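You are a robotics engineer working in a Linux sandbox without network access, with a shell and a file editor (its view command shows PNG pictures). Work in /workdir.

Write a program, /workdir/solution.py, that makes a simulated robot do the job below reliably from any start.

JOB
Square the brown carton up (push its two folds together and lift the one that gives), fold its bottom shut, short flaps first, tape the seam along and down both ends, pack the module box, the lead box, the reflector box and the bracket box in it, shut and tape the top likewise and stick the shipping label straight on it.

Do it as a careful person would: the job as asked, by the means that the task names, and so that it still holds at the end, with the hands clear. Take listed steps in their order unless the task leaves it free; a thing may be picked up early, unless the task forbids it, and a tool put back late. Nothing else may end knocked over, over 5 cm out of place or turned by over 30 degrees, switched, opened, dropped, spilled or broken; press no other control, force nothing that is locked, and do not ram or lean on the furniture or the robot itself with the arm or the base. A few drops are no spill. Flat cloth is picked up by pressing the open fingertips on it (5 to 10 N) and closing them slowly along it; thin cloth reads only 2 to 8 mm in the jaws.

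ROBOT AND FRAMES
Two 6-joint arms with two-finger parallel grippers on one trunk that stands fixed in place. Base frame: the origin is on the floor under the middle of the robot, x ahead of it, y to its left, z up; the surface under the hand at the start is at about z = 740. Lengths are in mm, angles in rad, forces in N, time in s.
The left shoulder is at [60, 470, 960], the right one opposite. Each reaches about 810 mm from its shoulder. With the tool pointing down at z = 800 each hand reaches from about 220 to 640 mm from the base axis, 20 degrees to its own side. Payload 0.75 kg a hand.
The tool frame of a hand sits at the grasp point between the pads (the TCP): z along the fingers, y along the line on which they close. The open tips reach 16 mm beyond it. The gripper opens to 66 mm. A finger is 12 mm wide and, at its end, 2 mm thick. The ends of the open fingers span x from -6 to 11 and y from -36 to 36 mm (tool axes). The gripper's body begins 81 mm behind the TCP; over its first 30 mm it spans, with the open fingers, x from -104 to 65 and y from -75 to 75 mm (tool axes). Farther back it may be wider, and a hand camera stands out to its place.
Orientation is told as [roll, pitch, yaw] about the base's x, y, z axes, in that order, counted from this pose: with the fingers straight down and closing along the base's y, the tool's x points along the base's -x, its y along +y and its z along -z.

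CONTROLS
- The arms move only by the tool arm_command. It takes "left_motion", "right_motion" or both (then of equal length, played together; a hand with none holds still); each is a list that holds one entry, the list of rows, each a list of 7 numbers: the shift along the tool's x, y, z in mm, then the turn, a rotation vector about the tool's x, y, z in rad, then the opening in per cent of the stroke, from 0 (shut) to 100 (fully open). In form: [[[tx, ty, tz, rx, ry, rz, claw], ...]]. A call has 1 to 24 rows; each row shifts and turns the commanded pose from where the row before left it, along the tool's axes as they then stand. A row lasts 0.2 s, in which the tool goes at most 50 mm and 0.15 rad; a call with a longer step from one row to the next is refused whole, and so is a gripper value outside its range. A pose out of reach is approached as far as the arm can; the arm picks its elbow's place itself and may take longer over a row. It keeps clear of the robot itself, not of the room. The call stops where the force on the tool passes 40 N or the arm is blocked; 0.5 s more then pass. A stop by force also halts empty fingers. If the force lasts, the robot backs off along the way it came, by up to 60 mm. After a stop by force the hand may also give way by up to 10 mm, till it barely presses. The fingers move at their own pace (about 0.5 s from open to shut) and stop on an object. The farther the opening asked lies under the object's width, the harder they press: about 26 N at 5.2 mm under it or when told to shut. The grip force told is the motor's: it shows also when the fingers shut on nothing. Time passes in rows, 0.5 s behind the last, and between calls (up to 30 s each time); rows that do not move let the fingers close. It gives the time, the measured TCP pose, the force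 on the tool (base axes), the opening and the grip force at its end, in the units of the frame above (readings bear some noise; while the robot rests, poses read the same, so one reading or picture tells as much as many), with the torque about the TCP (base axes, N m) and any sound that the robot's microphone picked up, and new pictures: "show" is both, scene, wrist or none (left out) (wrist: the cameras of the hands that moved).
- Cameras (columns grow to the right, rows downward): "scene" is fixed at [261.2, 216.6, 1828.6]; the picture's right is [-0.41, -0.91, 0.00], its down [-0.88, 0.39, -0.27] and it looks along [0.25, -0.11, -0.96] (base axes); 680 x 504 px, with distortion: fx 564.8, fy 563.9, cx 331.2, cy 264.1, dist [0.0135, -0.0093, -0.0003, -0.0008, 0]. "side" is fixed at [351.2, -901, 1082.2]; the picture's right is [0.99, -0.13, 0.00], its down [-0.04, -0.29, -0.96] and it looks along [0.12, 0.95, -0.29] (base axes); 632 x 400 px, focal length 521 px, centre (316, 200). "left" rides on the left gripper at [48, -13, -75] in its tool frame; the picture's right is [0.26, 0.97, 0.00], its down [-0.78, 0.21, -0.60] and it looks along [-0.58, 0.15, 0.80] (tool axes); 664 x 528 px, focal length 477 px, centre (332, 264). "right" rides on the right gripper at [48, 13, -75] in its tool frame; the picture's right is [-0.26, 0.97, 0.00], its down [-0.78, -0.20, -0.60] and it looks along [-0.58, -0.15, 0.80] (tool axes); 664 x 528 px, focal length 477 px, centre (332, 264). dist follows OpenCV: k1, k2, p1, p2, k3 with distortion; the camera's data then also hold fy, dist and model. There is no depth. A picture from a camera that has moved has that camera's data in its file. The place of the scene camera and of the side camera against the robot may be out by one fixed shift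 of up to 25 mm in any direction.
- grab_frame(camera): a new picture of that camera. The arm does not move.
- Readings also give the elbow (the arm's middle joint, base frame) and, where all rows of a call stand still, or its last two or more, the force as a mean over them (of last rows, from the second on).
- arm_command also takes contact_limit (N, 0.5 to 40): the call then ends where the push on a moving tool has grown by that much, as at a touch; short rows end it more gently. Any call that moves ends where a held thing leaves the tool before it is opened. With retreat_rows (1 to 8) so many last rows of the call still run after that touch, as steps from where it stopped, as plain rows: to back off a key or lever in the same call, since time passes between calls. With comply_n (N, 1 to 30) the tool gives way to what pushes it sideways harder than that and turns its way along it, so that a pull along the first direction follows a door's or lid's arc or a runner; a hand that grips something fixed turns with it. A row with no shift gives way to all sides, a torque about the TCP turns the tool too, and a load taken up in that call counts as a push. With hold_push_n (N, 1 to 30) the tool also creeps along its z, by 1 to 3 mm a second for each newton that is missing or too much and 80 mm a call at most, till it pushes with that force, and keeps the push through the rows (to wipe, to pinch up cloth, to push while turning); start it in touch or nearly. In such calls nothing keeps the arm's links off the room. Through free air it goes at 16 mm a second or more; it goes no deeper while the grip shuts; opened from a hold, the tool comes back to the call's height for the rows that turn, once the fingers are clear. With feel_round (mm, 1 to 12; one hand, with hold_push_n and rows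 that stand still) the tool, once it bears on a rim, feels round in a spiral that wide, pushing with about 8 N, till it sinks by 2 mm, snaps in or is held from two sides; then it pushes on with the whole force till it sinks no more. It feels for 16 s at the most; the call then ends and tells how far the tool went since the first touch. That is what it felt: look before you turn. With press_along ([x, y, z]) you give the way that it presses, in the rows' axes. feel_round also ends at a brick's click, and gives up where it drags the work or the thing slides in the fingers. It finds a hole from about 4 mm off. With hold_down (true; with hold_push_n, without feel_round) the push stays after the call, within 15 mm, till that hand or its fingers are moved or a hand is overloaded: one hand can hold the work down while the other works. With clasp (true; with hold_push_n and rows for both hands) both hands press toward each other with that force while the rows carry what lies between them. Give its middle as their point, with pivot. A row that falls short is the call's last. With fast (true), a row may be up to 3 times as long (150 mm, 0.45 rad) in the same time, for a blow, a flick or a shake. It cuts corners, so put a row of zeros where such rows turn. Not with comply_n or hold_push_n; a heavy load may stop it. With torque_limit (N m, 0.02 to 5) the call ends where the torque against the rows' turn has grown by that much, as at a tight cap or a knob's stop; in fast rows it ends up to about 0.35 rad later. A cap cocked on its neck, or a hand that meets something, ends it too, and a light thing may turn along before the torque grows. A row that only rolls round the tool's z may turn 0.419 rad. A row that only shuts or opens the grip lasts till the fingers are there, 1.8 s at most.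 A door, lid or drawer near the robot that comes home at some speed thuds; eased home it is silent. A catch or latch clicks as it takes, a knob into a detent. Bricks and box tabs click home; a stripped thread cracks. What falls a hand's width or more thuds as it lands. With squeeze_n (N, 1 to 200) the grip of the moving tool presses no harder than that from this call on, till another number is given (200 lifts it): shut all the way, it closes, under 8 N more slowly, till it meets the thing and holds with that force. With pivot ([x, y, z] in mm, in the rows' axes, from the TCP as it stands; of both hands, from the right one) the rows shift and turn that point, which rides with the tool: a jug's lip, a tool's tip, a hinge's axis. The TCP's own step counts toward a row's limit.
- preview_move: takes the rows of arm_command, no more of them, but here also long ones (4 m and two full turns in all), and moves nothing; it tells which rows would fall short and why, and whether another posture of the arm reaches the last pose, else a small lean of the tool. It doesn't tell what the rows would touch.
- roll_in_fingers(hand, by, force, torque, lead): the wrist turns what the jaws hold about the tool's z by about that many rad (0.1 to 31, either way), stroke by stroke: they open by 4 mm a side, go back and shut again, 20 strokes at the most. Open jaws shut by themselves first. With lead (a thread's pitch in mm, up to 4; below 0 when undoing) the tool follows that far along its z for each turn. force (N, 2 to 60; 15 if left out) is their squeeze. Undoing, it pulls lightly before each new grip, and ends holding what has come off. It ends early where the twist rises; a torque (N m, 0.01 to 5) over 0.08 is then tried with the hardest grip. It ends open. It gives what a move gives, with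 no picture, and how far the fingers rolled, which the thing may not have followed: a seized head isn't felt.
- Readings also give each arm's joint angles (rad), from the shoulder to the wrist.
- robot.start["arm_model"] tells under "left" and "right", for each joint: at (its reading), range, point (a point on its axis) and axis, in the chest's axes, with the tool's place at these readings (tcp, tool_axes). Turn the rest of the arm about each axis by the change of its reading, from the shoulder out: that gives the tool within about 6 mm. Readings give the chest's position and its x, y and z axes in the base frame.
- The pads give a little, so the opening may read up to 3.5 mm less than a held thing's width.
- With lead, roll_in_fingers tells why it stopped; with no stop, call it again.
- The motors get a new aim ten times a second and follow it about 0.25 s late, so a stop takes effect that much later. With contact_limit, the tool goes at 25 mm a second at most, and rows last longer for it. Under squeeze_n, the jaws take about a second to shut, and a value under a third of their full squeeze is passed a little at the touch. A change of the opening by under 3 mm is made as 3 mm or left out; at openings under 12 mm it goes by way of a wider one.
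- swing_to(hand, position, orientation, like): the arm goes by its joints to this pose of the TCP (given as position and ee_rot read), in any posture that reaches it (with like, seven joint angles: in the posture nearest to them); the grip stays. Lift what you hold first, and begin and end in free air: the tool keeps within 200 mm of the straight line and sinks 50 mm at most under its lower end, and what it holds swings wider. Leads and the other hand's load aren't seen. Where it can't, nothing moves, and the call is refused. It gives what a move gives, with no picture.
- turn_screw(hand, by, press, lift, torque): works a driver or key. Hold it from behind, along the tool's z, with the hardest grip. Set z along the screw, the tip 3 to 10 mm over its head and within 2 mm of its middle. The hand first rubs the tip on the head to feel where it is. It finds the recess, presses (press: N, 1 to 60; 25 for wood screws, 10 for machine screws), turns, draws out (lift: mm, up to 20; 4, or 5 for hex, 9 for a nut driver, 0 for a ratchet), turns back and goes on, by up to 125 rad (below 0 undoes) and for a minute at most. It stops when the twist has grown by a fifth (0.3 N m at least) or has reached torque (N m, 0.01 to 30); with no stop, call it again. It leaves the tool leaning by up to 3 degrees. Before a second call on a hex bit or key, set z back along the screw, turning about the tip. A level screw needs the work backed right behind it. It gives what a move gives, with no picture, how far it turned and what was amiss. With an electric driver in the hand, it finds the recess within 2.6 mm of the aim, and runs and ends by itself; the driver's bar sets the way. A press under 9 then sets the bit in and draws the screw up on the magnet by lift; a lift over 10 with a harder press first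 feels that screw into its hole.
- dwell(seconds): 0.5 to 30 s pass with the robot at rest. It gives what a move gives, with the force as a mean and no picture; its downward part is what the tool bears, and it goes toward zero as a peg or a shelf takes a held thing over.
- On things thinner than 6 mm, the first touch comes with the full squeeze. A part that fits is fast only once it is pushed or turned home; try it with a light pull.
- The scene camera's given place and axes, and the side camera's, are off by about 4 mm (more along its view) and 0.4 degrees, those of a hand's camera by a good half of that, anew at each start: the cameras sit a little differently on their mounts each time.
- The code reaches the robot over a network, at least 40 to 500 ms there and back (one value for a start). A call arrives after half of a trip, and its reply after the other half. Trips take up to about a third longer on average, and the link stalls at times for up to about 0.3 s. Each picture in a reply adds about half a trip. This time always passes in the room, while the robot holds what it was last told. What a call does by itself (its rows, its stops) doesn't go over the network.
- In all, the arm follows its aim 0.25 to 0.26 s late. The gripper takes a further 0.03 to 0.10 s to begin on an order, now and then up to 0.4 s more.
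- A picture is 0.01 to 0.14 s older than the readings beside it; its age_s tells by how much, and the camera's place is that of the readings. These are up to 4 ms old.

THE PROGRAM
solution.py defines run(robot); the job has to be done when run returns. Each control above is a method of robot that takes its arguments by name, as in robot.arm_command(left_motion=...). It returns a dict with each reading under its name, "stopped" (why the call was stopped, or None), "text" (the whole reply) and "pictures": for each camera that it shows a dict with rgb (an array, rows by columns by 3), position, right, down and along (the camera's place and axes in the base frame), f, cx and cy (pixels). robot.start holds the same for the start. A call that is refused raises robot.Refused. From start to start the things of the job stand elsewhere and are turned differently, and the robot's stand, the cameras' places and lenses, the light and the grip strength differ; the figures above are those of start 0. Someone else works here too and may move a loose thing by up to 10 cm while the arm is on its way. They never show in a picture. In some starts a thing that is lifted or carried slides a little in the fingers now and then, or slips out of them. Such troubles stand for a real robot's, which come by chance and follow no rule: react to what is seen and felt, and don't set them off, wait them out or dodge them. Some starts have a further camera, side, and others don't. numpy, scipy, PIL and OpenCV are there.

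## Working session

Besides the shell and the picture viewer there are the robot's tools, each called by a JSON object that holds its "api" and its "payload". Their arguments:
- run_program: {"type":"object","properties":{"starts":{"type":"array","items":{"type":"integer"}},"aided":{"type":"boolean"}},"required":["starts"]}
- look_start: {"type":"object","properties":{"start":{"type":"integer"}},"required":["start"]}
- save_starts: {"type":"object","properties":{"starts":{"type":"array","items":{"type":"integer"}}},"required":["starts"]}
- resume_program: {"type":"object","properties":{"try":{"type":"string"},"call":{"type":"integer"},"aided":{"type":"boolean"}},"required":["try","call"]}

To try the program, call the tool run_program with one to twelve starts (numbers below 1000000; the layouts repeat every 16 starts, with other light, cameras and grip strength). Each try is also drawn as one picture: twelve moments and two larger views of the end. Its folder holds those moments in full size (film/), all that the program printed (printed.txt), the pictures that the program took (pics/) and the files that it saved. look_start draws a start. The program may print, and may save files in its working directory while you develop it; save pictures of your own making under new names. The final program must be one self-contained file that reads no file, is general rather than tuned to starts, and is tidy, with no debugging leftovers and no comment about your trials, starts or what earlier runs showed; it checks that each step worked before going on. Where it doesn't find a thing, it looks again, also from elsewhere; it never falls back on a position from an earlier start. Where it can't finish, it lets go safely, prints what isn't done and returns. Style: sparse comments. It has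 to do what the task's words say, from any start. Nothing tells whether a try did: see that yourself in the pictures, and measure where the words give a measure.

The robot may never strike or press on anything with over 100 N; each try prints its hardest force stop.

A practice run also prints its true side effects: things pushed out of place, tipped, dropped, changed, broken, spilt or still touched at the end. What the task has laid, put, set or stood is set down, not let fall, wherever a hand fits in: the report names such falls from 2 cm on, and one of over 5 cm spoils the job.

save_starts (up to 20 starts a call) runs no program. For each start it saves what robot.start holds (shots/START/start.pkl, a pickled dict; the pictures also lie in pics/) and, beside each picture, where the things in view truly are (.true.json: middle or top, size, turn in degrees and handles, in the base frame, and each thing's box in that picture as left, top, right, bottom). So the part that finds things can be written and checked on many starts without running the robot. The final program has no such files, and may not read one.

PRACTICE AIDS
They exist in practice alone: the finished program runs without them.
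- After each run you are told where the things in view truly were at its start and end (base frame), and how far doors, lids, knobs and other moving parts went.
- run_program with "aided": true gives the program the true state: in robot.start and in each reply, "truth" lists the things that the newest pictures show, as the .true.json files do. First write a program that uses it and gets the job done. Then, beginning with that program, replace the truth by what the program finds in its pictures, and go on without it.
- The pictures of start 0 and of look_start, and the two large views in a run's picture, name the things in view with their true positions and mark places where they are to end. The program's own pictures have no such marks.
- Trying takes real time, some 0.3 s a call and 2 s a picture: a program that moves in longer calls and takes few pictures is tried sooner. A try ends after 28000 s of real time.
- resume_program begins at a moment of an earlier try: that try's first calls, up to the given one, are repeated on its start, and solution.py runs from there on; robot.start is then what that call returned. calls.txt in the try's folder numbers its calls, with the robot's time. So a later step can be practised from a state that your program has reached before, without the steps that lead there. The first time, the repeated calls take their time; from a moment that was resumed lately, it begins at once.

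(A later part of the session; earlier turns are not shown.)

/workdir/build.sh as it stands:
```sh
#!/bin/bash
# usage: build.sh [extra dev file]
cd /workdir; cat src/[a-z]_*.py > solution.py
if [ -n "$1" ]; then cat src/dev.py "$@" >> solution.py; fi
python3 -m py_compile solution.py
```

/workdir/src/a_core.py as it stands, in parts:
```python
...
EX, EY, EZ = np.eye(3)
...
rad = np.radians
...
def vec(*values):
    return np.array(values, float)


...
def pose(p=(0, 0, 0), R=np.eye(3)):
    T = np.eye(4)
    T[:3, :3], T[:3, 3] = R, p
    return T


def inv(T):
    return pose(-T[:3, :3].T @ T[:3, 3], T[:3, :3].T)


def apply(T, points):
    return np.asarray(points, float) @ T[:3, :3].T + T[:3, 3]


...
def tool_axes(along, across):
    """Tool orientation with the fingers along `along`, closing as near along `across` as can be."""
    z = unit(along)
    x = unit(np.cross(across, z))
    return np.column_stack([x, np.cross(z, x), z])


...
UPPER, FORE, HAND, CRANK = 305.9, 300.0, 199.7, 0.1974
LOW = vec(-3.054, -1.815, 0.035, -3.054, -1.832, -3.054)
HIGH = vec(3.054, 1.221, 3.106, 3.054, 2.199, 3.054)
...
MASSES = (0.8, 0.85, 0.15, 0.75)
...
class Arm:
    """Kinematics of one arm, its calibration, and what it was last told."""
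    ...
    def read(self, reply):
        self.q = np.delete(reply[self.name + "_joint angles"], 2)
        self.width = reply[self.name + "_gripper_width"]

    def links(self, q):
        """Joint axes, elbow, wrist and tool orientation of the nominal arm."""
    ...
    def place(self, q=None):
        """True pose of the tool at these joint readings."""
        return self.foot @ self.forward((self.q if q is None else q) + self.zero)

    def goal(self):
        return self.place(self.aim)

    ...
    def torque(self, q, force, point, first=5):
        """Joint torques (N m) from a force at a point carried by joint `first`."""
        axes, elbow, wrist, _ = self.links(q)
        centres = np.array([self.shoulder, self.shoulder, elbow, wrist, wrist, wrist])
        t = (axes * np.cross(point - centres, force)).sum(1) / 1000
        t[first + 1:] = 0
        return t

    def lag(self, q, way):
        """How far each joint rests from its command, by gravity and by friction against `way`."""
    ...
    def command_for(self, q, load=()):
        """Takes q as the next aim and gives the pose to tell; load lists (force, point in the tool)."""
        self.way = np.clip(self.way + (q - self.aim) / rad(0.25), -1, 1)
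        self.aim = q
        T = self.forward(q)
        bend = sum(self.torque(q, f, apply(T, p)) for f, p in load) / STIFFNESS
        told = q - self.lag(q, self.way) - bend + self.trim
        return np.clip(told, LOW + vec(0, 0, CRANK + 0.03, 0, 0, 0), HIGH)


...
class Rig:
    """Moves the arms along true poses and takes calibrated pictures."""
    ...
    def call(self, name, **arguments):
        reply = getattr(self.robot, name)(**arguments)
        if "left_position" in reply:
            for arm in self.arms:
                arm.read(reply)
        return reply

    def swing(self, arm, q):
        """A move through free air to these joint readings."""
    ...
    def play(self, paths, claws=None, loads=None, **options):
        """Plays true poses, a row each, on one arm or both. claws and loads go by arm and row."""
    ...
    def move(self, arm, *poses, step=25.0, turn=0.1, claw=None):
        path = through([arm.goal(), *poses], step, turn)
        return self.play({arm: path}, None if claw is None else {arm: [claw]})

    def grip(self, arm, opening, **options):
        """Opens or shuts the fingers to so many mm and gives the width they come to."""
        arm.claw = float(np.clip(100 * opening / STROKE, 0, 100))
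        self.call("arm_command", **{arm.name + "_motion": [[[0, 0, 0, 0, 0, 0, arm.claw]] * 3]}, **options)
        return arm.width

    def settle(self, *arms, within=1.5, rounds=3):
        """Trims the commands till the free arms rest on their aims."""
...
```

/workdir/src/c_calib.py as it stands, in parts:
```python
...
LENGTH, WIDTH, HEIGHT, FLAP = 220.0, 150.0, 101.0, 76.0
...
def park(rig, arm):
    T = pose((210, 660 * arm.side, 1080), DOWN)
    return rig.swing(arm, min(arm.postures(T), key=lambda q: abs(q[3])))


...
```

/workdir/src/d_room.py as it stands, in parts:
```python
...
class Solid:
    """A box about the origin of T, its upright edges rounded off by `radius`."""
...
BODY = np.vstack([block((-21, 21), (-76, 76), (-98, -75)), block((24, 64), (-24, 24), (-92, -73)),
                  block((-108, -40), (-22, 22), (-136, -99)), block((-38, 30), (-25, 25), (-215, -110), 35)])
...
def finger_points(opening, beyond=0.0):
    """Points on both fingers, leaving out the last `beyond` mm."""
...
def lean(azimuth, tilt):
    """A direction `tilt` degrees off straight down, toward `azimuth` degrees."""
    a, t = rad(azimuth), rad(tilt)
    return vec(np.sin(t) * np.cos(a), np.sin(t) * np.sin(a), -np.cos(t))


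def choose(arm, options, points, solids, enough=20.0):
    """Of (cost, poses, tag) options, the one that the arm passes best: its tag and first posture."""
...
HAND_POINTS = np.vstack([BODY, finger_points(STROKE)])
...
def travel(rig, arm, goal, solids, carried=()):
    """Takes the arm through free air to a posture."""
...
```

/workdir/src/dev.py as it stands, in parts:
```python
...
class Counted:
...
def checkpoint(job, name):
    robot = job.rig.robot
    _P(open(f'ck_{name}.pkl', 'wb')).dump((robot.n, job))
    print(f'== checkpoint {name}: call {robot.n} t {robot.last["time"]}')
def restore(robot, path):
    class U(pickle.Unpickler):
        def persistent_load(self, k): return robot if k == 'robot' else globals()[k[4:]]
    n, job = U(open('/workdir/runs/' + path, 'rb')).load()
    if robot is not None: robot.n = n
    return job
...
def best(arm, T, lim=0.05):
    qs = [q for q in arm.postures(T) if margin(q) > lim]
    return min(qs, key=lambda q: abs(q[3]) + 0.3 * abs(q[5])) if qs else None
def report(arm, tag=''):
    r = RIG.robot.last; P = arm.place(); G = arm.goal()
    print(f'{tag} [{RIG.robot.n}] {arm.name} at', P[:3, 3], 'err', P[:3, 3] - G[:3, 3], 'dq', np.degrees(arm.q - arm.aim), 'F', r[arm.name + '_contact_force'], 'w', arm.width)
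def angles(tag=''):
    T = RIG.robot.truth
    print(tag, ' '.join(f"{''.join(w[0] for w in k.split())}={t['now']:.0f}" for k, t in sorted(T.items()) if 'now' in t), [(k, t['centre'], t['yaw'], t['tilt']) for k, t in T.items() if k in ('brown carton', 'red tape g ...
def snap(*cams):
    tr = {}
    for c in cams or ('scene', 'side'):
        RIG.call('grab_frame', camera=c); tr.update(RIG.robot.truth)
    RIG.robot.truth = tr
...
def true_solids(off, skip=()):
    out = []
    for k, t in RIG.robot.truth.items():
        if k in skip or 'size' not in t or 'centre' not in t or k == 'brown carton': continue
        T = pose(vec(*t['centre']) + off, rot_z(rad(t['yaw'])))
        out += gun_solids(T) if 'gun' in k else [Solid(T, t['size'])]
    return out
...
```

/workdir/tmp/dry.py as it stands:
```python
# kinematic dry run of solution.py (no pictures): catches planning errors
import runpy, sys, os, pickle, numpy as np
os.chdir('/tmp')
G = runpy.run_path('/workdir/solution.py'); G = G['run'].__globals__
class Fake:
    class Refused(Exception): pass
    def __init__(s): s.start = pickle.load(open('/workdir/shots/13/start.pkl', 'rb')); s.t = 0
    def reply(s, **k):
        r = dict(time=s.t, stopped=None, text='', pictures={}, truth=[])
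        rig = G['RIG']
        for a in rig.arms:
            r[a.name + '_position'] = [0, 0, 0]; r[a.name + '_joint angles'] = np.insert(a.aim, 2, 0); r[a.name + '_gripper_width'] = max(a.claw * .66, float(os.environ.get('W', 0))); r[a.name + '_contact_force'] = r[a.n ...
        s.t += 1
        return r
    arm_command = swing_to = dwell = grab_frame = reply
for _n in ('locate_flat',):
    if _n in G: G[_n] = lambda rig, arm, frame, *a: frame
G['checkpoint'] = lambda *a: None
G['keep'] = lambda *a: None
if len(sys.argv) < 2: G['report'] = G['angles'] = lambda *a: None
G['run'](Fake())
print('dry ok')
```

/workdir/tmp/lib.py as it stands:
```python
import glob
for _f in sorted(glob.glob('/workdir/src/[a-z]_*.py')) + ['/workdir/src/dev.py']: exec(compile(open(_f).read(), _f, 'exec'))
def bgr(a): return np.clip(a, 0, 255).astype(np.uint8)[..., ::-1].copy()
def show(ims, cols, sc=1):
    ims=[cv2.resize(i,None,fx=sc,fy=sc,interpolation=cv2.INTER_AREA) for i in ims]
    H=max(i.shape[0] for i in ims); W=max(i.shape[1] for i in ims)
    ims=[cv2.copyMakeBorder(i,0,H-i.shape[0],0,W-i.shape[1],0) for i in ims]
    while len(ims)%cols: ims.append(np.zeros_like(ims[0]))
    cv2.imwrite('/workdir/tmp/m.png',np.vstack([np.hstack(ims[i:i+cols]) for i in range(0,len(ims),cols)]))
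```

```bash
cd /workdir; for r in 009 010 011 012 017 018; do echo "=== $r"; sed -n '/^def run/,$p' runs/${r}_start13/solution.py | cut -c1-200 | tail -n +4 | grep -v 'print\|checkpoint' | head -12; grep -v 'joints allow' runs/${r}_start13/printed.txt | sed 's/dq \[[^]]*\]//; s/\[(.*//' | cut -c1-120 | tail -9; done
```

```text
=== 009
    L, R = rig.left, rig.right; out = []
    for yaw, w in [(-0.9, 66), (-0.9, 0), (-0.9+np.pi/2, 66)]:
        T = pose((340, 130, 880), rot_z(yaw) @ DOWN)
        rig.swing(L, best(L, T)); rig.grip(L, w); 
        if not out:
            d = vec(np.cos(-0.9+np.pi/2), np.sin(-0.9+np.pi/2), 0)
        at = T[:3,3] + (0,0,110); d = vec(np.cos(-0.9-np.pi/2), np.sin(-0.9-np.pi/2), 0)
        if not out:
            eye = at + vec(0,-380,0)
            al = unit(at-eye); up = EZ
            Tc = pose(eye, np.column_stack([np.cross(up, al), up, al])) @ inv(R.mount)
        yaw2 = yaw + 0.9
True
=== 010
    L, R = rig.left, rig.right; F = job.frame
    def lt(y, z, a=25): return tip_pose(F, (0, y, z), (0, -np.sin(rad(a)), -np.cos(rad(a))), (0, 1, 0))
    def rt(y, z, a): return tip_pose(F, (0, y, z), (0, np.sin(rad(a)), -np.cos(rad(a))), (-1, 0, 0), vec(-3, 0, 16))
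    rig.swing(L, best(L, lt(120, 80))); rig.grip(L, 0); rig.swing(R, best(R, rt(-272, 80, 20)))
    rig.play({L: line(L.goal(), lt(120, 8)), R: line(R.goal(), rt(-272, 8, 20))}); rig.settle(L, R); report(L); report(R)
    rig.play({L: through([L.goal(), lt(120, -1), lt(112, -1)], 4), R: through([R.goal(), rt(-272, 1, 20), rt(-254, 1, 20)], 5)}); report(L); report(R)
    snap(); angles()
    def arc(psi):
        r = np.interp(psi, [0, 40], [144, 132]); a = np.interp(psi, [5, 50], [20, 60])
        return rt(-110 - r * np.cos(rad(psi)), 1 + r * np.sin(rad(psi)), a)
    for a, b in [(0, 14), (14, 40), (40, 65)]:
        rig.play({R: [arc(p) for p in np.arange(a + 1, b + .1, 1 if a == 0 else 2)]}); report(L); report(R); snap(); angles()
 [67] left at [431.8 175.6 756.9] err [ 5.5 -0.7  3.4]  F [-4.4, 3.9, 4.7] w 0.0
 [67] right at [ 424.8 -184.   812.8] err [  0.4 -14.5 -19.4]  F [0.6, 2.0, 2.7] w 65.9
 bbf=0 btf=0 bw=178 ftf=0 lbf=0 ltf=0 lw=2 rbf=-0 rw=2 
 [70] left at [431.8 175.6 756.9] err [ 5.5 -0.7  3.4]  F [-3.7, 3.9, 6.3] w 0.0
 [70] right at [ 430.2 -136.5  846.4] err [  6.  -12.9 -19.6]  F [-2.2, -1.2, -4.7] w 65.9
 bbf=0 btf=0 bw=178 fbf=0 ftf=0 lbf=0 ltf=0 lw=2 rbf=-0 rw=2 []
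back bbf=0 btf=0 bw=178 ftf=0 lbf=0 ltf=0 lw=2 rbf=-0 rw=2 
 bbf=0 btf=0 bw=178 fbf=0 ftf=0 lbf=0 ltf=0 lw=2 rbf=-0 rw=2 []
== checkpoint half: call 78 t 100.0
=== 011
    L, R = rig.left, rig.right; F = job.frame
    snap(); job.off = vec(-1.3, 2.5, 0); S = true_solids(job.off)
    X = -30
    def lt(y, z, a=25): return fingertip(F, (X, y, z), (0, -np.sin(rad(a)), -np.cos(rad(a))), (0, 1, 0))
    def rt(y, z, a): return fingertip(F, (X, y, z), (0, np.sin(rad(a)), -np.cos(rad(a))), (0, 1, 0), vec(3, 2, 16))
    pts = np.vstack([BODY, finger_points(0)])
    rig.swing(L, best(L, lt(120, 80))); rig.grip(L, 0); rig.swing(R, best(R, rt(-270, 80, 15))); rig.grip(R, 0)
    rig.play({L: line(L.goal(), lt(120, 8)), R: line(R.goal(), rt(-270, 8, 15))}); rig.settle(L, R); report(L); report(R)
    rig.play({L: through([L.goal(), lt(120, 0), lt(112, 0)], 4), R: through([R.goal(), rt(-270, 2, 15), rt(-254, 2, 15)], 5)}); report(L); report(R)
    snap(); angles()
    def arc(psi):
        r = np.interp(psi, [0, 40], [144, 132]); a = np.interp(psi, [3, 50], [15, 60])
 [70] right at [ 418.6 -200.2  831.5] err [ 21.2 -31.3  -2.6]  F [-0.3, -32.4, 7.9] w 0.0
 bbf=0 bw=178 fbf=0 ftf=0 lbf=0 ltf=0 lw=2 rbf=-0 rtf=-0 rw=2 
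stopped: stopped in row 7 (right hand): the force on the tool passed its limit at 40 N (the readings are from after the 
 [73] left at [403.  180.5 754.3] err [ 6.7  4.4 -0.2]  F [-1.2, -0.1, -0.3] w 0.0
 [73] right at [ 416.2 -176.4  849.3] err [0. 0. 0.]  F [-0.8, -0.7, -0.6] w 0.0
 bbf=0 btf=0 bw=178 fbf=-0 lbf=0 ltf=0 lw=2 rbf=-0 rtf=-0 rw=2 
back bbf=0 bw=178 fbf=-0 lbf=0 ltf=0 lw=2 rbf=-0 rtf=-0 rw=2 
 bbf=0 bw=178 fbf=-0 lbf=0 ltf=0 lw=2 rbf=-0 rtf=-0 rw=2 
== checkpoint half: call 81 t 100.6
=== 012
    L, R = rig.left, rig.right; F = job.frame
    snap(); job.off = vec(-1.3, 2.5, 0); S = true_solids(job.off)
    X = -40
    def lt(y, z, a=38): return fingertip(F, (X, y, z), (0, -np.sin(rad(a)), -np.cos(rad(a))), (0, 1, 0), vec(3, 2, 16))
    def rt(y, z, a): return fingertip(F, (X, y, z), (0, np.sin(rad(a)), -np.cos(rad(a))), (0, 1, 0), vec(3, 2, 16))
    pts = np.vstack([BODY, finger_points(0)])
    rig.swing(L, best(L, lt(122, 80))); rig.grip(L, 0); rig.swing(R, best(R, rt(-270, 80, 5))); rig.grip(R, 0)
    rig.play({L: line(L.goal(), lt(122, 8)), R: line(R.goal(), rt(-270, 8, 5))}); rig.settle(L, R); report(L); report(R)
    rig.play({L: through([L.goal(), lt(122, -4), lt(114, -4)], 4), R: through([R.goal(), rt(-270, 2, 5), rt(-254, 2, 5)], 5)}); report(L); report(R)
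    snap('left', 'right', 'side'); angles()
    for y, z in [(-246, 3), (-238, 5), (-232, 8), (-228, 16), (-226, 28)]:
        rig.play({R: line(R.goal(), rt(y, z, 5), 2)}); report(L); report(R); snap('side'); angles()
 [72] right at [ 394.2 -203.8  757.6] err [  6.7 -25.8  -6.2]  F [-9.5, -31.6, 7.8] w 0.0
 bbf=0 bw=178 fbf=0 lbf=0 ltf=0 lw=2 rbf=0 rw=2 
 [74] left at [394.7 183.5 753.2] err [8.3 3.9 3.4]  F [-9.9, 16.9, 18.2] w 0.0
 [74] right at [ 393.9 -203.   760. ] err [  6.5 -29.  -11.8]  F [-0.6, -24.5, -6.0] w 0.0
 bbf=0 bw=178 fbf=0 lbf=0 ltf=0 lw=2 rbf=0 rw=2 
 [76] left at [396.2 184.2 753.4] err [9.8 4.5 3.5]  F [-7.7, 17.5, 18.0] w 0.0
 [76] right at [ 395.5 -200.9  774.3] err [  8.1 -28.9  -9.4]  F [-1.5, -26.1, -4.3] w 0.0
 bbf=0 bw=178 fbf=0 lbf=0 ltf=0 lw=2 rbf=0 rw=2 
 bbf=0 bw=178 fbf=0 lbf=0 ltf=0 lw=2 rbf=0 rw=2 
=== 017
    L, R = rig.left, rig.right; F = job.frame
    pts = np.vstack([BODY, finger_points(0, 10)])
    sl, ql = choose(L, [(0, [fingertip(F, (0, 20, z), *s) for z in (80, -15)], s) for s in stances([-60], [20, 30], range(0, 360, 30))], pts, [])
    def arc(p): return (-50.5 - 70 * np.cos(rad(p)), -200, 3 + 70 * np.sin(rad(p)))
    sr, qr = choose(R, [(0, [fingertip(F, p, *s) for p in [(-140, -200, 80), (-140, -200, 0), arc(60)]], s) for s in stances([0, 20, 40], [25, 30], [90, 270])], pts, [])
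    lt = lambda *p: fingertip(F, p, *sl); rt = lambda *p: fingertip(F, p, *sr)
    rig.grip(L, 0); rig.grip(R, 0)
    rig.play({L: line(L.goal(), lt(0, 20, 15)), R: line(R.goal(), rt(-142, -200, 8))}); rig.settle(L, R, within=1); report(L); report(R)
    rig.play({L: line(L.goal(), lt(0, 20, -12), 5)}); report(L); snap('side'); angles()
    rig.play({R: through([R.goal(), rt(-142, -200, 1), rt(*arc(0))], 3)}); report(R); snap('right', 'side'); angles()
    for a, b in [(0, 20), (20, 55)]:
        rig.play({R: [rt(*arc(p)) for p in np.arange(a + 2, b + .1, 2)]}); report(R); snap('side', 'right'); angles()
  File "<frozen runpy>", line 88, in _run_code
  File "solution.py", line 781, in run
    sr, qr = choose(R, 
             ~~~~~~^^^^^^^^^^^^^^^^^^^^^^^^^^^^^^^^^^^^^^^^^^^^^^^^^^^^^^^^^^^^^^^^^^^^^^^^^^^^^^^^^^^^^^^^^^^^^^^^^^^^^
  File "solution.py", line 689, in choose
    raise Failed(f"the {arm.name} hand finds no way to get there")
<run_path>.Failed: the right hand finds no way to get there
=== 018
    L, R = rig.left, rig.right; F = job.frame
    pts = np.vstack([BODY, finger_points(0, 10)])
    sl, ql = choose(L, [(0, [fingertip(F, (0, 20, z), *s) for z in (80, -15)], s) for s in stances([-60], [20, 30], range(0, 360, 30))], pts, [])
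    def arc(p): return (-50.5 - 70 * np.cos(rad(p)), -200, 3 + 70 * np.sin(rad(p)))
    sr, qr = choose(R, [(5*abs(s[0][0]-0.3), [fingertip(F, p, *s) for p in [(-137, -200, 80), (-137, -200, 0), arc(60)]], s) for s in stances([20,30,40,55,70], [15,20,25,30], [90])], pts, [])
    lt = lambda *p: fingertip(F, p, *sl); rt = lambda *p: fingertip(F, p, *sr)
    rig.grip(L, 0); rig.grip(R, 0)
    rig.play({L: line(L.goal(), lt(0, 20, 15)), R: line(R.goal(), rt(-137, -200, 8))}); rig.settle(L, R, within=1); report(L); report(R)
    rig.play({L: line(L.goal(), lt(0, 20, -12), 5)}); report(L); snap('side'); angles()
    rig.play({R: through([R.goal(), rt(-137, -200, 1), rt(*arc(0))], 3)}); report(R); snap('right', 'side'); angles()
    for a, b in [(0, 20), (20, 55)]:
        rig.play({R: [rt(*arc(p)) for p in np.arange(a + 2, b + .1, 2)]}); report(R); snap('side', 'right'); angles()
 [64] right at [ 295.  -141.1  759.1] err [-7.9  3.2 -0.1]  F [-17.6, -9.7, 11.9] w 0.0
 bbf=0 btf=0 bw=178 fbf=0 ftf=0 lbf=0 ltf=0 lw=2 rbf=-0 rw=2 []
 [67] right at [ 308.8 -142.9  784. ] err [1.7 1.4 0.8]  F [-0.9, -1.0, -6.0] w 0.0
 bbf=-1 btf=0 bw=178 fbf=0 ftf=0 lbf=0 ltf=0 lw=2 rbf=-0 rw=2 []
 [70] right at [ 333.3 -143.5  815.9] err [1.6 0.7 0.1]  F [-1.3, -1.4, -5.0] w 0.0
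 bbf=-1 btf=0 bw=178 fbf=0 ftf=0 lbf=0 ltf=0 lw=2 rbf=-0 rw=2 []
 bbf=-1 btf=0 bw=178 fbf=0 ftf=0 lbf=0 ltf=0 lw=2 rbf=-0 rw=2 []
 bbf=-1 btf=0 bw=178 fbf=0 ftf=0 lbf=0 ltf=0 lw=2 rbf=-0 rw=2 []
== checkpoint flap: call 77 t 107.2
```

```bash
cd /workdir
cat > src/e_square.py <<'E'


# ---------------------------------------------------------------- squaring up

def press(rig, arm, force, point, rows=2):
    """Has the resting arm bear on what it touches; `force` is what that gives back."""
    rig.loads[arm.name] = [(np.asarray(force, float), point)] if np.any(force) else ()
    return rig.play({arm: [arm.goal()] * rows})


def tip_of(arm, point, frame=np.eye(4)):
    return apply(inv(frame) @ arm.place(), point)


def lower_finger(along, up, x=3.0):
    """Orientation and fingertip of an open hand with one finger above the other."""
    return tool_axes(along, up * EZ), vec(x, -34.3 * up, 16)


def held_at(frame, point, stance):
    R, tip = stance
    return frame @ pose(vec(*point) - R @ tip, R)


def feel_table(rig, arm, frame, x, y, stance):
    """The height at which this fingertip reads when it rests on the table."""
    rig.move(arm, held_at(frame, (x, y, 8), stance), step=12)
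    rig.move(arm, held_at(frame, (x, y, -3), stance), step=3)
    press(rig, arm, 4 * EZ, stance[1])
    height = tip_of(arm, stance[1], frame)[2]
    rig.loads[arm.name] = ()
    return height


def plan_pin(job, frame):
    options = []
    for end in (-1, 1):
        for y in (10, 45):
            for azimuth in (25, 40, 55, 65):
                for tilt in (40, 46):
                    for up in (1, -1):
                        along = lean(-azimuth if end < 0 else azimuth - 180, tilt)
                        R = lower_finger(along, up)[0]
                        stance = lower_finger(along, up, 9.0 if R[0, 0] * end < 0 else -3.0)
                        poses = [held_at(frame, (end * x, y, z), stance) for x, z in ((140, 50), (140, -2), (118, 0))]
                        options.append((0.5 * (end > 0) + abs(azimuth - 40) / 100, poses, (end, y, stance)))
    return choose(job.rig.left, options, HAND_POINTS, job.solids())


def fold_point(angle, radius):
    return -LENGTH / 2 - radius * np.cos(rad(angle)), radius * np.sin(rad(angle))


def plan_lift(job, frame, end):
    options = []
    for x in (-42, -20, 0, 20, 42):
        for azimuth in (90, 75, 105):
            for tilt in (32, 26):
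                for up in (1, -1):
                    stance = lower_finger(lean(azimuth, tilt), up)
                    spots = [(-268, 70), (-268, 0)] + [fold_point(a, 140) for a in (0, 20, 45, 70, 105)]
                    cost = abs(x - 42 * end) / 80 + abs(azimuth - 90) / 40 + (32 - tilt) / 20
                    options.append((cost, [held_at(frame, (x, *s), stance) for s in spots], (x, stance)))
    return choose(job.rig.right, options, HAND_POINTS, job.solids(), 12)


def plan_stop(job, frame, x):
    options = []
    for dx in (0, -25, 25, -50, 50):
        for up in (1, -1):
            stance = tool_axes(lean(-90, 26), up * EZ), vec(3, 2.3 * up, 16)
            poses = [held_at(frame, (x + dx, y, z), stance) for y, z in ((126, 70), (126, 0), (110, 0))]
            options.append((abs(dx) / 60, poses, (x + dx, stance)))
    return choose(job.rig.left, options, np.vstack([BODY, finger_points(0)]), job.solids(), 12)
E
cat > tmp/e13.py <<'E'
class J:
    def solids(self): return self.S
def run(robot):
    global RIG
    robot = Counted(robot); old = restore(robot, '008_start13/ck_cal.pkl'); RIG = rig = old.rig
    job = J(); job.rig = rig; F = job.frame = old.frame
    L, R = rig.left, rig.right
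    snap('scene', 'side'); job.off = F[:3, 3] - vec(425, 55, 740); job.S = true_solids(job.off)
    (end, py, pin), ql = plan_pin(job, F); (x, lift), qr = plan_lift(job, F, end); print(end, py, pin[0][:, 2], pin[1], x, lift[0][:, 2], lift[1])
    travel(rig, L, ql, job.S); travel(rig, R, qr, job.S)
    zl = feel_table(rig, L, F, 138 * end, py, pin); zr = feel_table(rig, R, F, x, -270, lift); print('table', zl, zr)
    rig.move(L, held_at(F, (134 * end, py, zl + 6), pin), step=4); rig.settle(L, within=0.7); print(tip_of(L, pin[1], F))
    rig.move(L, held_at(F, (119 * end, py, zl + 6), pin), step=3); print(tip_of(L, pin[1], F))
    rig.move(L, held_at(F, (119 * end, py, zl + 1), pin), step=2); press(rig, L, 12 * EZ, pin[1]); print(tip_of(L, pin[1], F)); snap('left', 'side'); angles()
    def arc(a, r): y, z = fold_point(a, r); return held_at(F, (x, y, z + zr), lift)
    rig.move(R, held_at(F, (x, -266, zr + 1), lift), arc(0.4, 145), step=3); print(tip_of(R, lift[1], F))
    rig.play({R: [arc(a, np.interp(a, [0, 8], [145, 140])) for a in np.arange(1, 18.1, 1)]}); snap('side', 'left'); angles('stage 1'); report(R)
    rig.loads['left'] = (); rig.move(L, L.goal() @ pose((0, 0, -70)), step=10); rig.grip(L, 0); snap('side'); angles('unpinned')
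    (sx, stop), q = plan_stop(job, F, x)
    carton = [Solid(F @ pose((0, -75, 20)), (253, 370, 40))]
    travel(rig, L, q, job.S + carton)
    zs = feel_table(rig, L, F, sx, 126, stop)
    rig.move(L, held_at(F, (sx, 126, zs + 1), stop), held_at(F, (sx, 110, zs + 1), stop), step=3); press(rig, L, 8 * EZ, stop[1]); print(zs, tip_of(L, stop[1], F)); snap('left', 'side'); angles('stop')
    job.x, job.lift, job.stop, job.sx, job.zr = x, lift, stop, sx, zr
    checkpoint(job, 'stop')
    for a, b in [(18, 34), (34, 48), (48, 62)]:
        rig.play({R: [arc(t, np.interp(t, [18, 34, 60], [140, 132, 136])) for t in np.arange(a + 2, b + .1, 2)]}); snap('side'); angles(f'push {b}'); report(R); report(L)
    rig.loads['left'] = (); rig.move(L, L.goal() @ pose((0, 0, -70)), step=10); snap('side'); angles('free')
    checkpoint(job, 'sixty')
E
./build.sh tmp/e13.py; python3 tmp/dry.py
```

```text
-1 45 [ 0.3 -0.6 -0.8] [-3.  34.3 16. ] -42 [ 0.   0.5 -0.8] [  3.  -34.3  16. ]
table -2.99999999999973 -2.999999999999954
[-134.   45.    3.]
[-119.   45.    3.]
[-119.   45.   -2.]
[ -42. -255.   -2.]
-2.9999999999995453 [-42. 110.  -2.]
dry ok
```

{"api": "resume_program", "payload": {"try": "008_start13", "call": 53, "aided": true}}

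```text
start 13: the program ran to its end; ended at 127 s after 48 calls; force stops 1, the hardest at 49 N; side effects: none; picture: runs/025_start13/film.png
truly, at the start (base frame, mm): brown carton middle [425.0, 55.0, 742.0], turned -90.0 degrees; module box middle [305.0, 272.0, 758.0], turned -105.0 degrees; brown carton inside top [380.0, 55.0, 818.0], turned -90.0 degrees; lead box middle [445.0, 244.0, 755.0], turned 174.0 degrees; reflector box middle [401.0, 463.0, 751.0], turned 10.0 degrees; bracket box middle [419.0, -461.0, 756.0], turned 79.0 degrees; shipping label middle [555.0, 270.0, 815.0], turned -90.0 degrees; brown carton back bottom flap middle [336.0, -95.0, 751.0], turned to 0.0 degrees (shut 90.0, open 0.0); brown carton front bottom flap middle [336.0, 55.0, 742.0], turned to 0.0 degrees (shut 90.0, open 0.0); brown carton right bottom flap middle [340.0, -130.0, 744.0], turned to -0.0 degrees (shut 90.0, open 0.0); brown carton left bottom flap middle [340.0, 90.0, 748.0], turned to 0.0 degrees (shut 90.0, open 0.0); label feeder middle [581.0, 270.0, 777.0], turned -90.0 degrees; brown carton back wall middle [425.0, -95.0, 751.0], turned to 178.0 degrees (shut 90.0, open 0.0); brown carton right wall middle [425.0, -130.0, 744.0], turned to 2.0 degrees (shut 90.0, open 0.0); brown carton left wall middle [425.0, 90.0, 748.0], turned to 2.0 degrees (shut 90.0, open 0.0); brown carton back top flap middle [514.0, -95.0, 751.0], turned to 0.0 degrees (shut 90.0, open 0.0)
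truly, at the end (base frame, mm): module box middle [380.0, 331.0, 758.0], turned -105.0 degrees; brown carton inside top [381.0, 57.0, 819.0], turned -90.0 degrees; lead box middle [445.0, 244.0, 755.0], turned 174.0 degrees; reflector box middle [401.0, 463.0, 751.0], turned 10.0 degrees; bracket box middle [419.0, -461.0, 756.0], turned 79.0 degrees; shipping label middle [555.0, 270.0, 815.0], turned -90.0 degrees; brown carton left bottom flap middle [341.0, 92.0, 748.0], turned to 0.6 degrees (shut 90.0, open 0.0); brown carton left wall middle [426.0, 93.0, 748.0], turned to 2.0 degrees (shut 90.0, open 0.0); brown carton back wall middle [426.0, -92.0, 751.0], turned to 178.0 degrees (shut 90.0, open 0.0); brown carton back bottom flap middle [338.0, -93.0, 751.0], turned to 0.0 degrees (shut 90.0, open 0.0); brown carton right wall middle [427.0, -128.0, 744.0], turned to 2.0 degrees (shut 90.0, open 0.0); brown carton right bottom flap middle [342.0, -128.0, 745.0], turned to -0.0 degrees (shut 90.0, open 0.0); brown carton front bottom flap middle [337.0, 57.0, 742.0], turned to -0.2 degrees (shut 90.0, open 0.0); brown carton back top flap middle [515.0, -92.0, 751.0], turned to 0.0 degrees (shut 90.0, open 0.0); brown carton left top flap middle [511.0, 93.0, 748.0], turned to 0.0 degrees (shut 90.0, open 0.0); brown carton front top flap middle [515.0, 58.0, 742.0], turned to 0.2 degrees (shut 90.0, open 0.0)
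truly, parts that move: brown carton back bottom flap turns from 90 (shut) to 0 (open) degrees: 0 at the start, 0 to 0 on the way, 0 at the end; brown carton front bottom flap turns from 90 (shut) to 0 (open) degrees: 0 at the start, -1.7 to 0 on the way, -0.2 at the end; brown carton right bottom flap turns from 90 (shut) to 0 (open) degrees: -0 at the start, -0 to -0 on the way, -0 at the end; brown carton left bottom flap turns from 90 (shut) to 0 (open) degrees: 0 at the start, 0 to 2.1 on the way, 0.6 at the end; brown carton back wall turns from 90 (shut) to 0 (open) degrees: 178 at the start, 178 to 178 on the way, 178 at the end; brown carton right wall turns from 90 (shut) to 0 (open) degrees: 2 at the start, 2 to 2 on the way, 2 at the end; brown carton left wall turns from 90 (shut) to 0 (open) degrees: 2 at the start, 2 to 2 on the way, 2 at the end; brown carton back top flap turns from 90 (shut) to 0 (open) degrees: 0 at the start, 0 to 0 on the way, 0 at the end
-1 45 [ 0.3 -0.6 -0.8] [-3.  34.3 16. ] -42 [ 0.   0.5 -0.8] [  3.  -34.3  16. ]
table 0.19459484724065135 1.235548636259736
[-132.8   44.9    7.5]
[-117.2   42.3    9.7]
[-114.4   40.5    8. ]
 bbf=0 btf=0 bw=178 fbf=-0 lbf=0 lw=2 rbf=-0 rw=2 [('brown carton', [425.0, 55.0, 742.0], -90.0, 0), ('red tape gun', [454.0, -310.0, 769.0], 0.0, 0)]
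[ -39.6 -259.1    2.5]
stopped: stopped in row 13 (left hand): the force on the tool passed its limit at 49 N (the readings are from after the stop); the commanded pose is now the measured one
stage 1 bbf=0 btf=0 bw=178 fbf=-2 lbf=2 lw=2 rbf=-0 rw=2 [('brown carton', [426.0, 56.0, 749.0], -90.0, 2), ('red tape gun', [454.0, -310.0, 769.0], 0.0, 0)]
 [80] right at [ 389.8 -180.   791.3] err [0. 0. 0.] dq [0. 0. 0. 0. 0. 0.] F [1.1, -1.5, 0.7] w 65.9
unpinned bbf=0 btf=0 bw=178 fbf=-1 lbf=1 lw=2 rbf=-0 rw=2 [('brown carton', [426.0, 56.0, 747.0], -90.0, 2), ('red tape gun', [454.0, -310.0, 769.0], 0.0, 0)]
0.32665108523635666 [-66.  109.6   0.9]
stop bbf=0 btf=0 bw=178 fbf=-0 lbf=1 ltf=0 lw=2 rbf=-0 rw=2 [('red tape gun', [454.0, -310.0, 769.0], 0.0, 0)]
== checkpoint stop: call 93 t 117.4
push 34 bbf=0 btf=0 bw=178 fbf=-0 ftf=0 lbf=1 ltf=0 lw=2 rbf=-0 rw=2 []
 [95] right at [ 387.5 -140.1  851.7] err [2.2 1.4 4.9] dq [ 0.  -0.6 -0.   0.2 -0.3 -0.2] F [-0.6, -0.5, -5.3] w 65.9
 [95] left at [360.5 175.  754.6] err [ 1.1 -1.4 -0.1] dq [ 0.2  0.2 -0.6 -1.2  0.2  1.3] F [-5.1, 6.0, 12.7] w 0.0
push 48 bbf=0 btf=0 bw=178 fbf=-0 ftf=0 lbf=1 ltf=0 lw=2 rbf=-0 rw=2 []
 [97] right at [ 387.8 -119.7  878.2] err [2.5 2.1 5.5] dq [ 0.1 -0.5 -0.2 -0.1 -0.5  0.3] F [-1.3, -0.7, -5.2] w 65.9
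 [97] left at [360.5 175.2 754.5] err [ 1.1 -1.2 -0.2] dq [ 0.2  0.2 -0.6 -1.3  0.2  1.3] F [-5.3, 5.3, 12.8] w 0.0
push 62 bbf=0 btf=0 bw=178 fbf=-0 ftf=0 lbf=1 ltf=0 lw=2 rbf=-0 rw=2 []
 [99] right at [387.5 -94.5 901.1] err [2.3 1.4 8.1] dq [ 0.  -0.9 -0.   0.1 -0.5  0.4] F [-6.5, -5.8, 0.0] w 65.9
 [99] left at [359.9 175.4 753.7] err [ 0.6 -1.  -1. ] dq [ 0.2  0.3 -0.6 -1.3  0.2  1.3] F [-5.0, 5.1, 12.6] w 0.0
free bbf=0 btf=0 bw=178 fbf=-0 ftf=0 lbf=1 ltf=0 lw=2 rbf=-0 rw=2 []
== checkpoint sixty: call 101 t 127.0
```

```bash
cd /workdir
python3 - <<'E'
s=open('src/a_core.py').read()
s=s.replace("""        return np.clip(told, LOW + vec(0, 0, CRANK + 0.03, 0, 0, 0), HIGH)""","""        self.sent = np.clip(told, LOW + vec(0, 0, CRANK + 0.03, 0, 0, 0), HIGH)
        return self.sent""")
open('src/a_core.py','w').write(s)
E
cat > tmp/e14.py <<'E'
def run(robot):
    global RIG
    robot = Counted(robot); RIG = rig = Rig(robot); rng = np.random.default_rng(3); log = []
    def rec(kind, before):
        for a, (q0, s0) in zip(rig.arms, before): log.append((a.name, kind, q0, s0, a.q.copy(), a.sent.copy(), a.aim.copy(), a.way.copy()))
    def state(): return [(a.q.copy(), getattr(a, 'sent', a.q).copy()) for a in rig.arms]
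    for a in rig.arms: park(rig, a)
    for k in range(9):
        b = state()
        for a in rig.arms:
            while True:
                T = pose((rng.uniform(300, 520), a.side * rng.uniform(150, 420), rng.uniform(900, 1000)), tool_axes(lean(rng.uniform(-110, 30) * a.side, rng.uniform(0, 70)), rng.normal(size=3)))
                q = best(a, T, 0.3)
                if q is not None and q[2] > 0.7 and abs(q[4]) > 0.35 and apply(T, BODY)[:, 2].min() > 880 and apply(T, BODY)[:, 0].min() > 220 and rig.swing(a, q): break
        rec('swing', b)
        b = state(); rig.call('dwell', seconds=1.0); rec('dwell', b)
        for i in range(7):
            b = state(); size = [0.03, 0.03, 0.01, 0.03, 0.004, 0.03, 0.01][i]
            if i % 2 == 0: sg = [rng.choice([-1, 1], 6) for a in rig.arms]
            else: sg = [-s for s in sg] if i != 3 else sg
            n = 4 if k % 2 else 2
            rig.play({a: [a.place(a.aim + s * size * (j + 1) / n) for j in range(n)] for a, s in zip(rig.arms, sg)}); rec(f'move{size}', b)
        b = state(); rig.call('dwell', seconds=2.0); rec('dwell', b)
    pickle.dump(log, open('lag.pkl', 'wb'))
E
./build.sh tmp/e14.py
```

```text
(no output)
```

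{"api": "run_program", "payload": {"starts": [13,4]}}

```text
start 13: the program ran to its end; ended at 174 s after 101 calls; force stops 0; side effects: none; picture: runs/026_start13/film.png
truly, at the start (base frame, mm): brown carton middle [425.0, 55.0, 742.0], turned -90.0 degrees; module box middle [305.0, 272.0, 758.0], turned -105.0 degrees; brown carton inside top [380.0, 55.0, 818.0], turned -90.0 degrees; lead box middle [445.0, 244.0, 755.0], turned 174.0 degrees; reflector box middle [401.0, 463.0, 751.0], turned 10.0 degrees; bracket box middle [419.0, -461.0, 756.0], turned 79.0 degrees; shipping label middle [555.0, 270.0, 815.0], turned -90.0 degrees; brown carton back bottom flap middle [336.0, -95.0, 751.0], turned to 0.0 degrees (shut 90.0, open 0.0); brown carton front bottom flap middle [336.0, 55.0, 742.0], turned to 0.0 degrees (shut 90.0, open 0.0); brown carton right bottom flap middle [340.0, -130.0, 744.0], turned to -0.0 degrees (shut 90.0, open 0.0); brown carton left bottom flap middle [340.0, 90.0, 748.0], turned to 0.0 degrees (shut 90.0, open 0.0); label feeder middle [581.0, 270.0, 777.0], turned -90.0 degrees; brown carton back wall middle [425.0, -95.0, 751.0], turned to 178.0 degrees (shut 90.0, open 0.0); brown carton right wall middle [425.0, -130.0, 744.0], turned to 2.0 degrees (shut 90.0, open 0.0); brown carton left wall middle [425.0, 90.0, 748.0], turned to 2.0 degrees (shut 90.0, open 0.0); brown carton back top flap middle [514.0, -95.0, 751.0], turned to 0.0 degrees (shut 90.0, open 0.0)
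truly, at the end (base frame, mm): module box middle [305.0, 272.0, 758.0], turned -105.0 degrees; brown carton inside top [380.0, 55.0, 818.0], turned -90.0 degrees; lead box middle [445.0, 244.0, 755.0], turned 174.0 degrees; reflector box middle [401.0, 463.0, 751.0], turned 10.0 degrees; bracket box middle [419.0, -461.0, 756.0], turned 79.0 degrees; shipping label middle [555.0, 270.0, 815.0], turned -90.0 degrees; brown carton left bottom flap middle [340.0, 90.0, 748.0], turned to 0.0 degrees (shut 90.0, open 0.0); brown carton left wall middle [425.0, 90.0, 748.0], turned to 2.0 degrees (shut 90.0, open 0.0); brown carton front bottom flap middle [336.0, 55.0, 742.0], turned to 0.0 degrees (shut 90.0, open 0.0); red tape gun middle [454.0, -310.0, 769.0], turned 0.0 degrees; brown carton left top flap middle [510.0, 90.0, 748.0], turned to 0.0 degrees (shut 90.0, open 0.0); label feeder middle [581.0, 270.0, 777.0], turned -90.0 degrees; brown carton front top flap middle [514.0, 55.0, 742.0], turned to 0.0 degrees (shut 90.0, open 0.0); brown carton back bottom flap middle [336.0, -95.0, 751.0], turned to 0.0 degrees (shut 90.0, open 0.0); brown carton right wall middle [425.0, -130.0, 744.0], turned to 2.0 degrees (shut 90.0, open 0.0); brown carton back wall middle [425.0, -95.0, 751.0], turned to 178.0 degrees (shut 90.0, open 0.0)
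truly, parts that move: brown carton back bottom flap turns from 90 (shut) to 0 (open) degrees: 0 at the start, 0 to 0 on the way, 0 at the end; brown carton front bottom flap turns from 90 (shut) to 0 (open) degrees: 0 at the start, 0 to 0 on the way, 0 at the end; brown carton right bottom flap turns from 90 (shut) to 0 (open) degrees: -0 at the start, -0 to -0 on the way, -0 at the end; brown carton left bottom flap turns from 90 (shut) to 0 (open) degrees: 0 at the start, 0 to 0 on the way, 0 at the end; brown carton back wall turns from 90 (shut) to 0 (open) degrees: 178 at the start, 178 to 178 on the way, 178 at the end; brown carton right wall turns from 90 (shut) to 0 (open) degrees: 2 at the start, 2 to 2 on the way, 2 at the end; brown carton left wall turns from 90 (shut) to 0 (open) degrees: 2 at the start, 2 to 2 on the way, 2 at the end; brown carton back top flap turns from 90 (shut) to 0 (open) degrees: 0 at the start, 0 to 0 on the way, 0 at the end

start 4: the program ran to its end; ended at 173 s after 101 calls; force stops 0; side effects: none; picture: runs/026_start4/film.png
truly, at the start (base frame, mm): brown carton middle [475.0, 105.0, 742.0], turned -90.0 degrees; module box middle [410.0, 472.0, 758.0], turned 82.0 degrees; brown carton inside top [430.0, 105.0, 818.0], turned -90.0 degrees; lead box middle [669.0, 140.0, 755.0], turned 77.0 degrees; reflector box middle [529.0, 462.0, 751.0], turned 18.0 degrees; bracket box middle [380.0, -439.0, 756.0], turned 107.0 degrees; shipping label middle [605.0, 320.0, 815.0], turned -90.0 degrees; brown carton back bottom flap middle [386.0, -45.0, 751.0], turned to 0.0 degrees (shut 90.0, open 0.0); brown carton back wall middle [475.0, -45.0, 751.0], turned to 178.0 degrees (shut 90.0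, open 0.0); brown carton front bottom flap middle [386.0, 105.0, 742.0], turned to 0.0 degrees (shut 90.0, open 0.0); brown carton left bottom flap middle [390.0, 140.0, 748.0], turned to 0.0 degrees (shut 90.0, open 0.0); brown carton left wall middle [475.0, 140.0, 748.0], turned to 2.0 degrees (shut 90.0, open 0.0); brown carton back top flap middle [564.0, -45.0, 751.0], turned to 0.0 degrees (shut 90.0, open 0.0); brown carton front top flap middle [564.0, 105.0, 742.0], turned to 0.0 degrees (shut 90.0, open 0.0); brown carton left top flap middle [560.0, 140.0, 748.0], turned to 0.0 degrees (shut 90.0, open 0.0); red tape gun middle [504.0, -260.0, 769.0], turned 0.0 degrees
truly, at the end (base frame, mm): brown carton middle [475.0, 105.0, 742.0], turned -90.0 degrees; module box middle [410.0, 472.0, 758.0], turned 82.0 degrees; brown carton inside top [430.0, 105.0, 818.0], turned -90.0 degrees; lead box middle [669.0, 140.0, 755.0], turned 77.0 degrees; reflector box middle [529.0, 462.0, 751.0], turned 18.0 degrees; bracket box middle [380.0, -439.0, 756.0], turned 107.0 degrees; shipping label middle [605.0, 320.0, 815.0], turned -90.0 degrees; brown carton left bottom flap middle [390.0, 140.0, 748.0], turned to 0.0 degrees (shut 90.0, open 0.0); brown carton front bottom flap middle [386.0, 105.0, 742.0], turned to 0.0 degrees (shut 90.0, open 0.0); brown carton left wall middle [475.0, 140.0, 748.0], turned to 2.0 degrees (shut 90.0, open 0.0); brown carton left top flap middle [560.0, 140.0, 748.0], turned to 0.0 degrees (shut 90.0, open 0.0); red tape gun middle [504.0, -260.0, 769.0], turned 0.0 degrees; brown carton front top flap middle [564.0, 105.0, 742.0], turned to 0.0 degrees (shut 90.0, open 0.0); brown carton back bottom flap middle [386.0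, -45.0, 751.0], turned to 0.0 degrees (shut 90.0, open 0.0); label feeder middle [631.0, 320.0, 777.0], turned -90.0 degrees; brown carton back wall middle [475.0, -45.0, 751.0], turned to 178.0 degrees (shut 90.0, open 0.0)
truly, parts that move: brown carton back bottom flap turns from 90 (shut) to 0 (open) degrees: 0 at the start, 0 to 0 on the way, 0 at the end; brown carton back wall turns from 90 (shut) to 0 (open) degrees: 178 at the start, 178 to 178 on the way, 178 at the end; brown carton front bottom flap turns from 90 (shut) to 0 (open) degrees: 0 at the start, 0 to 0 on the way, 0 at the end; brown carton left bottom flap turns from 90 (shut) to 0 (open) degrees: 0 at the start, 0 to 0 on the way, 0 at the end; brown carton left wall turns from 90 (shut) to 0 (open) degrees: 2 at the start, 2 to 2 on the way, 2 at the end; brown carton back top flap turns from 90 (shut) to 0 (open) degrees: 0 at the start, 0 to 0 on the way, 0 at the end; brown carton front top flap turns from 90 (shut) to 0 (open) degrees: 0 at the start, 0 to 0 on the way, 0 at the end; brown carton left top flap turns from 90 (shut) to 0 (open) degrees: 0 at the start, 0 to 0 on the way, 0 at the end
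```

```bash
cd /workdir; cat > tmp/t.py <<'E'
exec(open('/workdir/tmp/lib.py').read())
st=pickle.load(open('shots/13/start.pkl','rb')); A={n:Arm(n,st) for n in ('left','right')}
def grav(a,q):
    _, elbow, wrist, R = a.links(q)
    centres = (0.3 * a.shoulder + 0.7 * elbow, 0.4 * elbow + 0.6 * wrist, wrist + 40 * R[:, 2], wrist + R @ (-12, 0, 100))
    return sum(a.torque(q, -9.81 * m * EZ, c, j) for m, c, j in zip(MASSES, centres, (1, 2, 4, 5)))
W=330;H=220; img=np.full((H*4,W*6,3),255,np.uint8)
for r,(s,n) in enumerate([(s,n) for s in (13,4) for n in A]):
    log=[l for l in pickle.load(open(f'runs/026_start{s}/lag.pkl','rb')) if l[0]==n]
    print(s,n,'dwell creep',np.degrees(np.abs([l[4]-l[2] for l in log if l[1]=='dwell']).max(0)).round(2).tolist())
    for j in range(6):
        X=[];Y=[]
        for _,kind,q0,s0,q,sent,aim,way in log:
            if kind=='dwell': continue
            t=grav(A[n],q)[j]; lag=np.degrees(q-sent)[j]; d=np.degrees(q-q0)[j]
            col={'swing':(0,160,0),'move0.03':(255,0,0),'move0.01':(0,0,255),'move0.004':(200,0,200)}[kind]
            tr=[(-1,1),(0,10),(0,6),(-1.2,1.2),(-1.2,1.2),(-.12,.12)][j]; lr=[1,4,2.5,1.5,1.5,1.5][j]; lc=[0,1.5,0.3,0,0,0][j]
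            if j==0: t=np.random.uniform(-.8,.8)
            p=(int(j*W+(t-tr[0])/(tr[1]-tr[0])*W),int(r*H+H/2-(lag-lc)/lr*H*0.75))
            cv2.circle(img,p,2,col,-1 if abs(d)>0.05 else 1)
            if kind=='move0.03' and abs(d)>0.2: X.append([1,t,np.sign(d),np.sign(d)*abs(t)]);Y.append(lag)
        X=np.array(X);Y=np.array(Y)
        if j==0: X[:,1]=X[:,3]=0
        c=np.linalg.lstsq(X,Y,rcond=None)[0]; print('  j',j,c.round(3).tolist(),'rms',round(np.std(Y-X@c),3))
        cv2.rectangle(img,(j*W,r*H),(j*W+W,r*H+H),(0,0,0))
cv2.imwrite('tmp/m.png',cv2.resize(img,None,fx=.8,fy=.8,interpolation=cv2.INTER_AREA))
E
python3 tmp/t.py
```

```text
13 left dwell creep [0.11, 0.23, 0.23, 0.11, 0.11, 0.11]
  j 0 [0.003, 0.0, -0.159, 0.0] rms 0.122
  j 1 [0.19, 0.16, -0.593, -0.084] rms 0.121
  j 2 [0.155, 0.027, 0.12, -0.149] rms 0.174
  j 3 [0.022, 0.571, -0.288, 0.419] rms 0.15
  j 4 [0.066, 0.446, -0.291, -0.087] rms 0.173
  j 5 [-0.076, 0.596, -0.235, 1.29] rms 0.215
13 right dwell creep [0.11, 0.23, 0.23, 0.34, 0.23, 0.4]
  j 0 [0.0, 0.0, -0.189, 0.0] rms 0.13
  j 1 [0.076, 0.164, -0.501, -0.073] rms 0.134
  j 2 [0.68, -0.096, -0.36, -0.025] rms 0.242
  j 3 [-0.076, 0.597, -0.173, -0.074] rms 0.166
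  j 4 [0.013, 0.598, -0.183, -0.502] rms 0.201
  j 5 [-0.063, 6.468, -0.269, 4.233] rms 0.248
4 left dwell creep [0.11, 0.11, 0.29, 0.11, 0.11, 0.11]
  j 0 [-0.023, 0.0, -0.198, 0.0] rms 0.088
  j 1 [0.437, 0.106, -0.512, -0.076] rms 0.105
  j 2 [-0.219, 0.127, -0.226, -0.074] rms 0.168
  j 3 [0.01, 0.571, -0.187, 0.004] rms 0.138
  j 4 [0.021, 0.445, -0.193, -0.184] rms 0.187
  j 5 [-0.082, 0.056, -0.193, 2.732] rms 0.183
4 right dwell creep [0.23, 0.4, 0.52, 0.52, 0.17, 0.69]
  j 0 [-0.021, 0.0, -0.192, 0.0] rms 0.108
  j 1 [0.228, 0.15, -0.435, -0.079] rms 0.127
  j 2 [0.925, -0.172, -0.184, -0.077] rms 0.191
  j 3 [-0.009, 0.562, -0.181, -0.144] rms 0.16
  j 4 [0.009, 0.394, -0.181, -0.277] rms 0.181
  j 5 [-0.066, 1.206, -0.214, -0.862] rms 0.181
```

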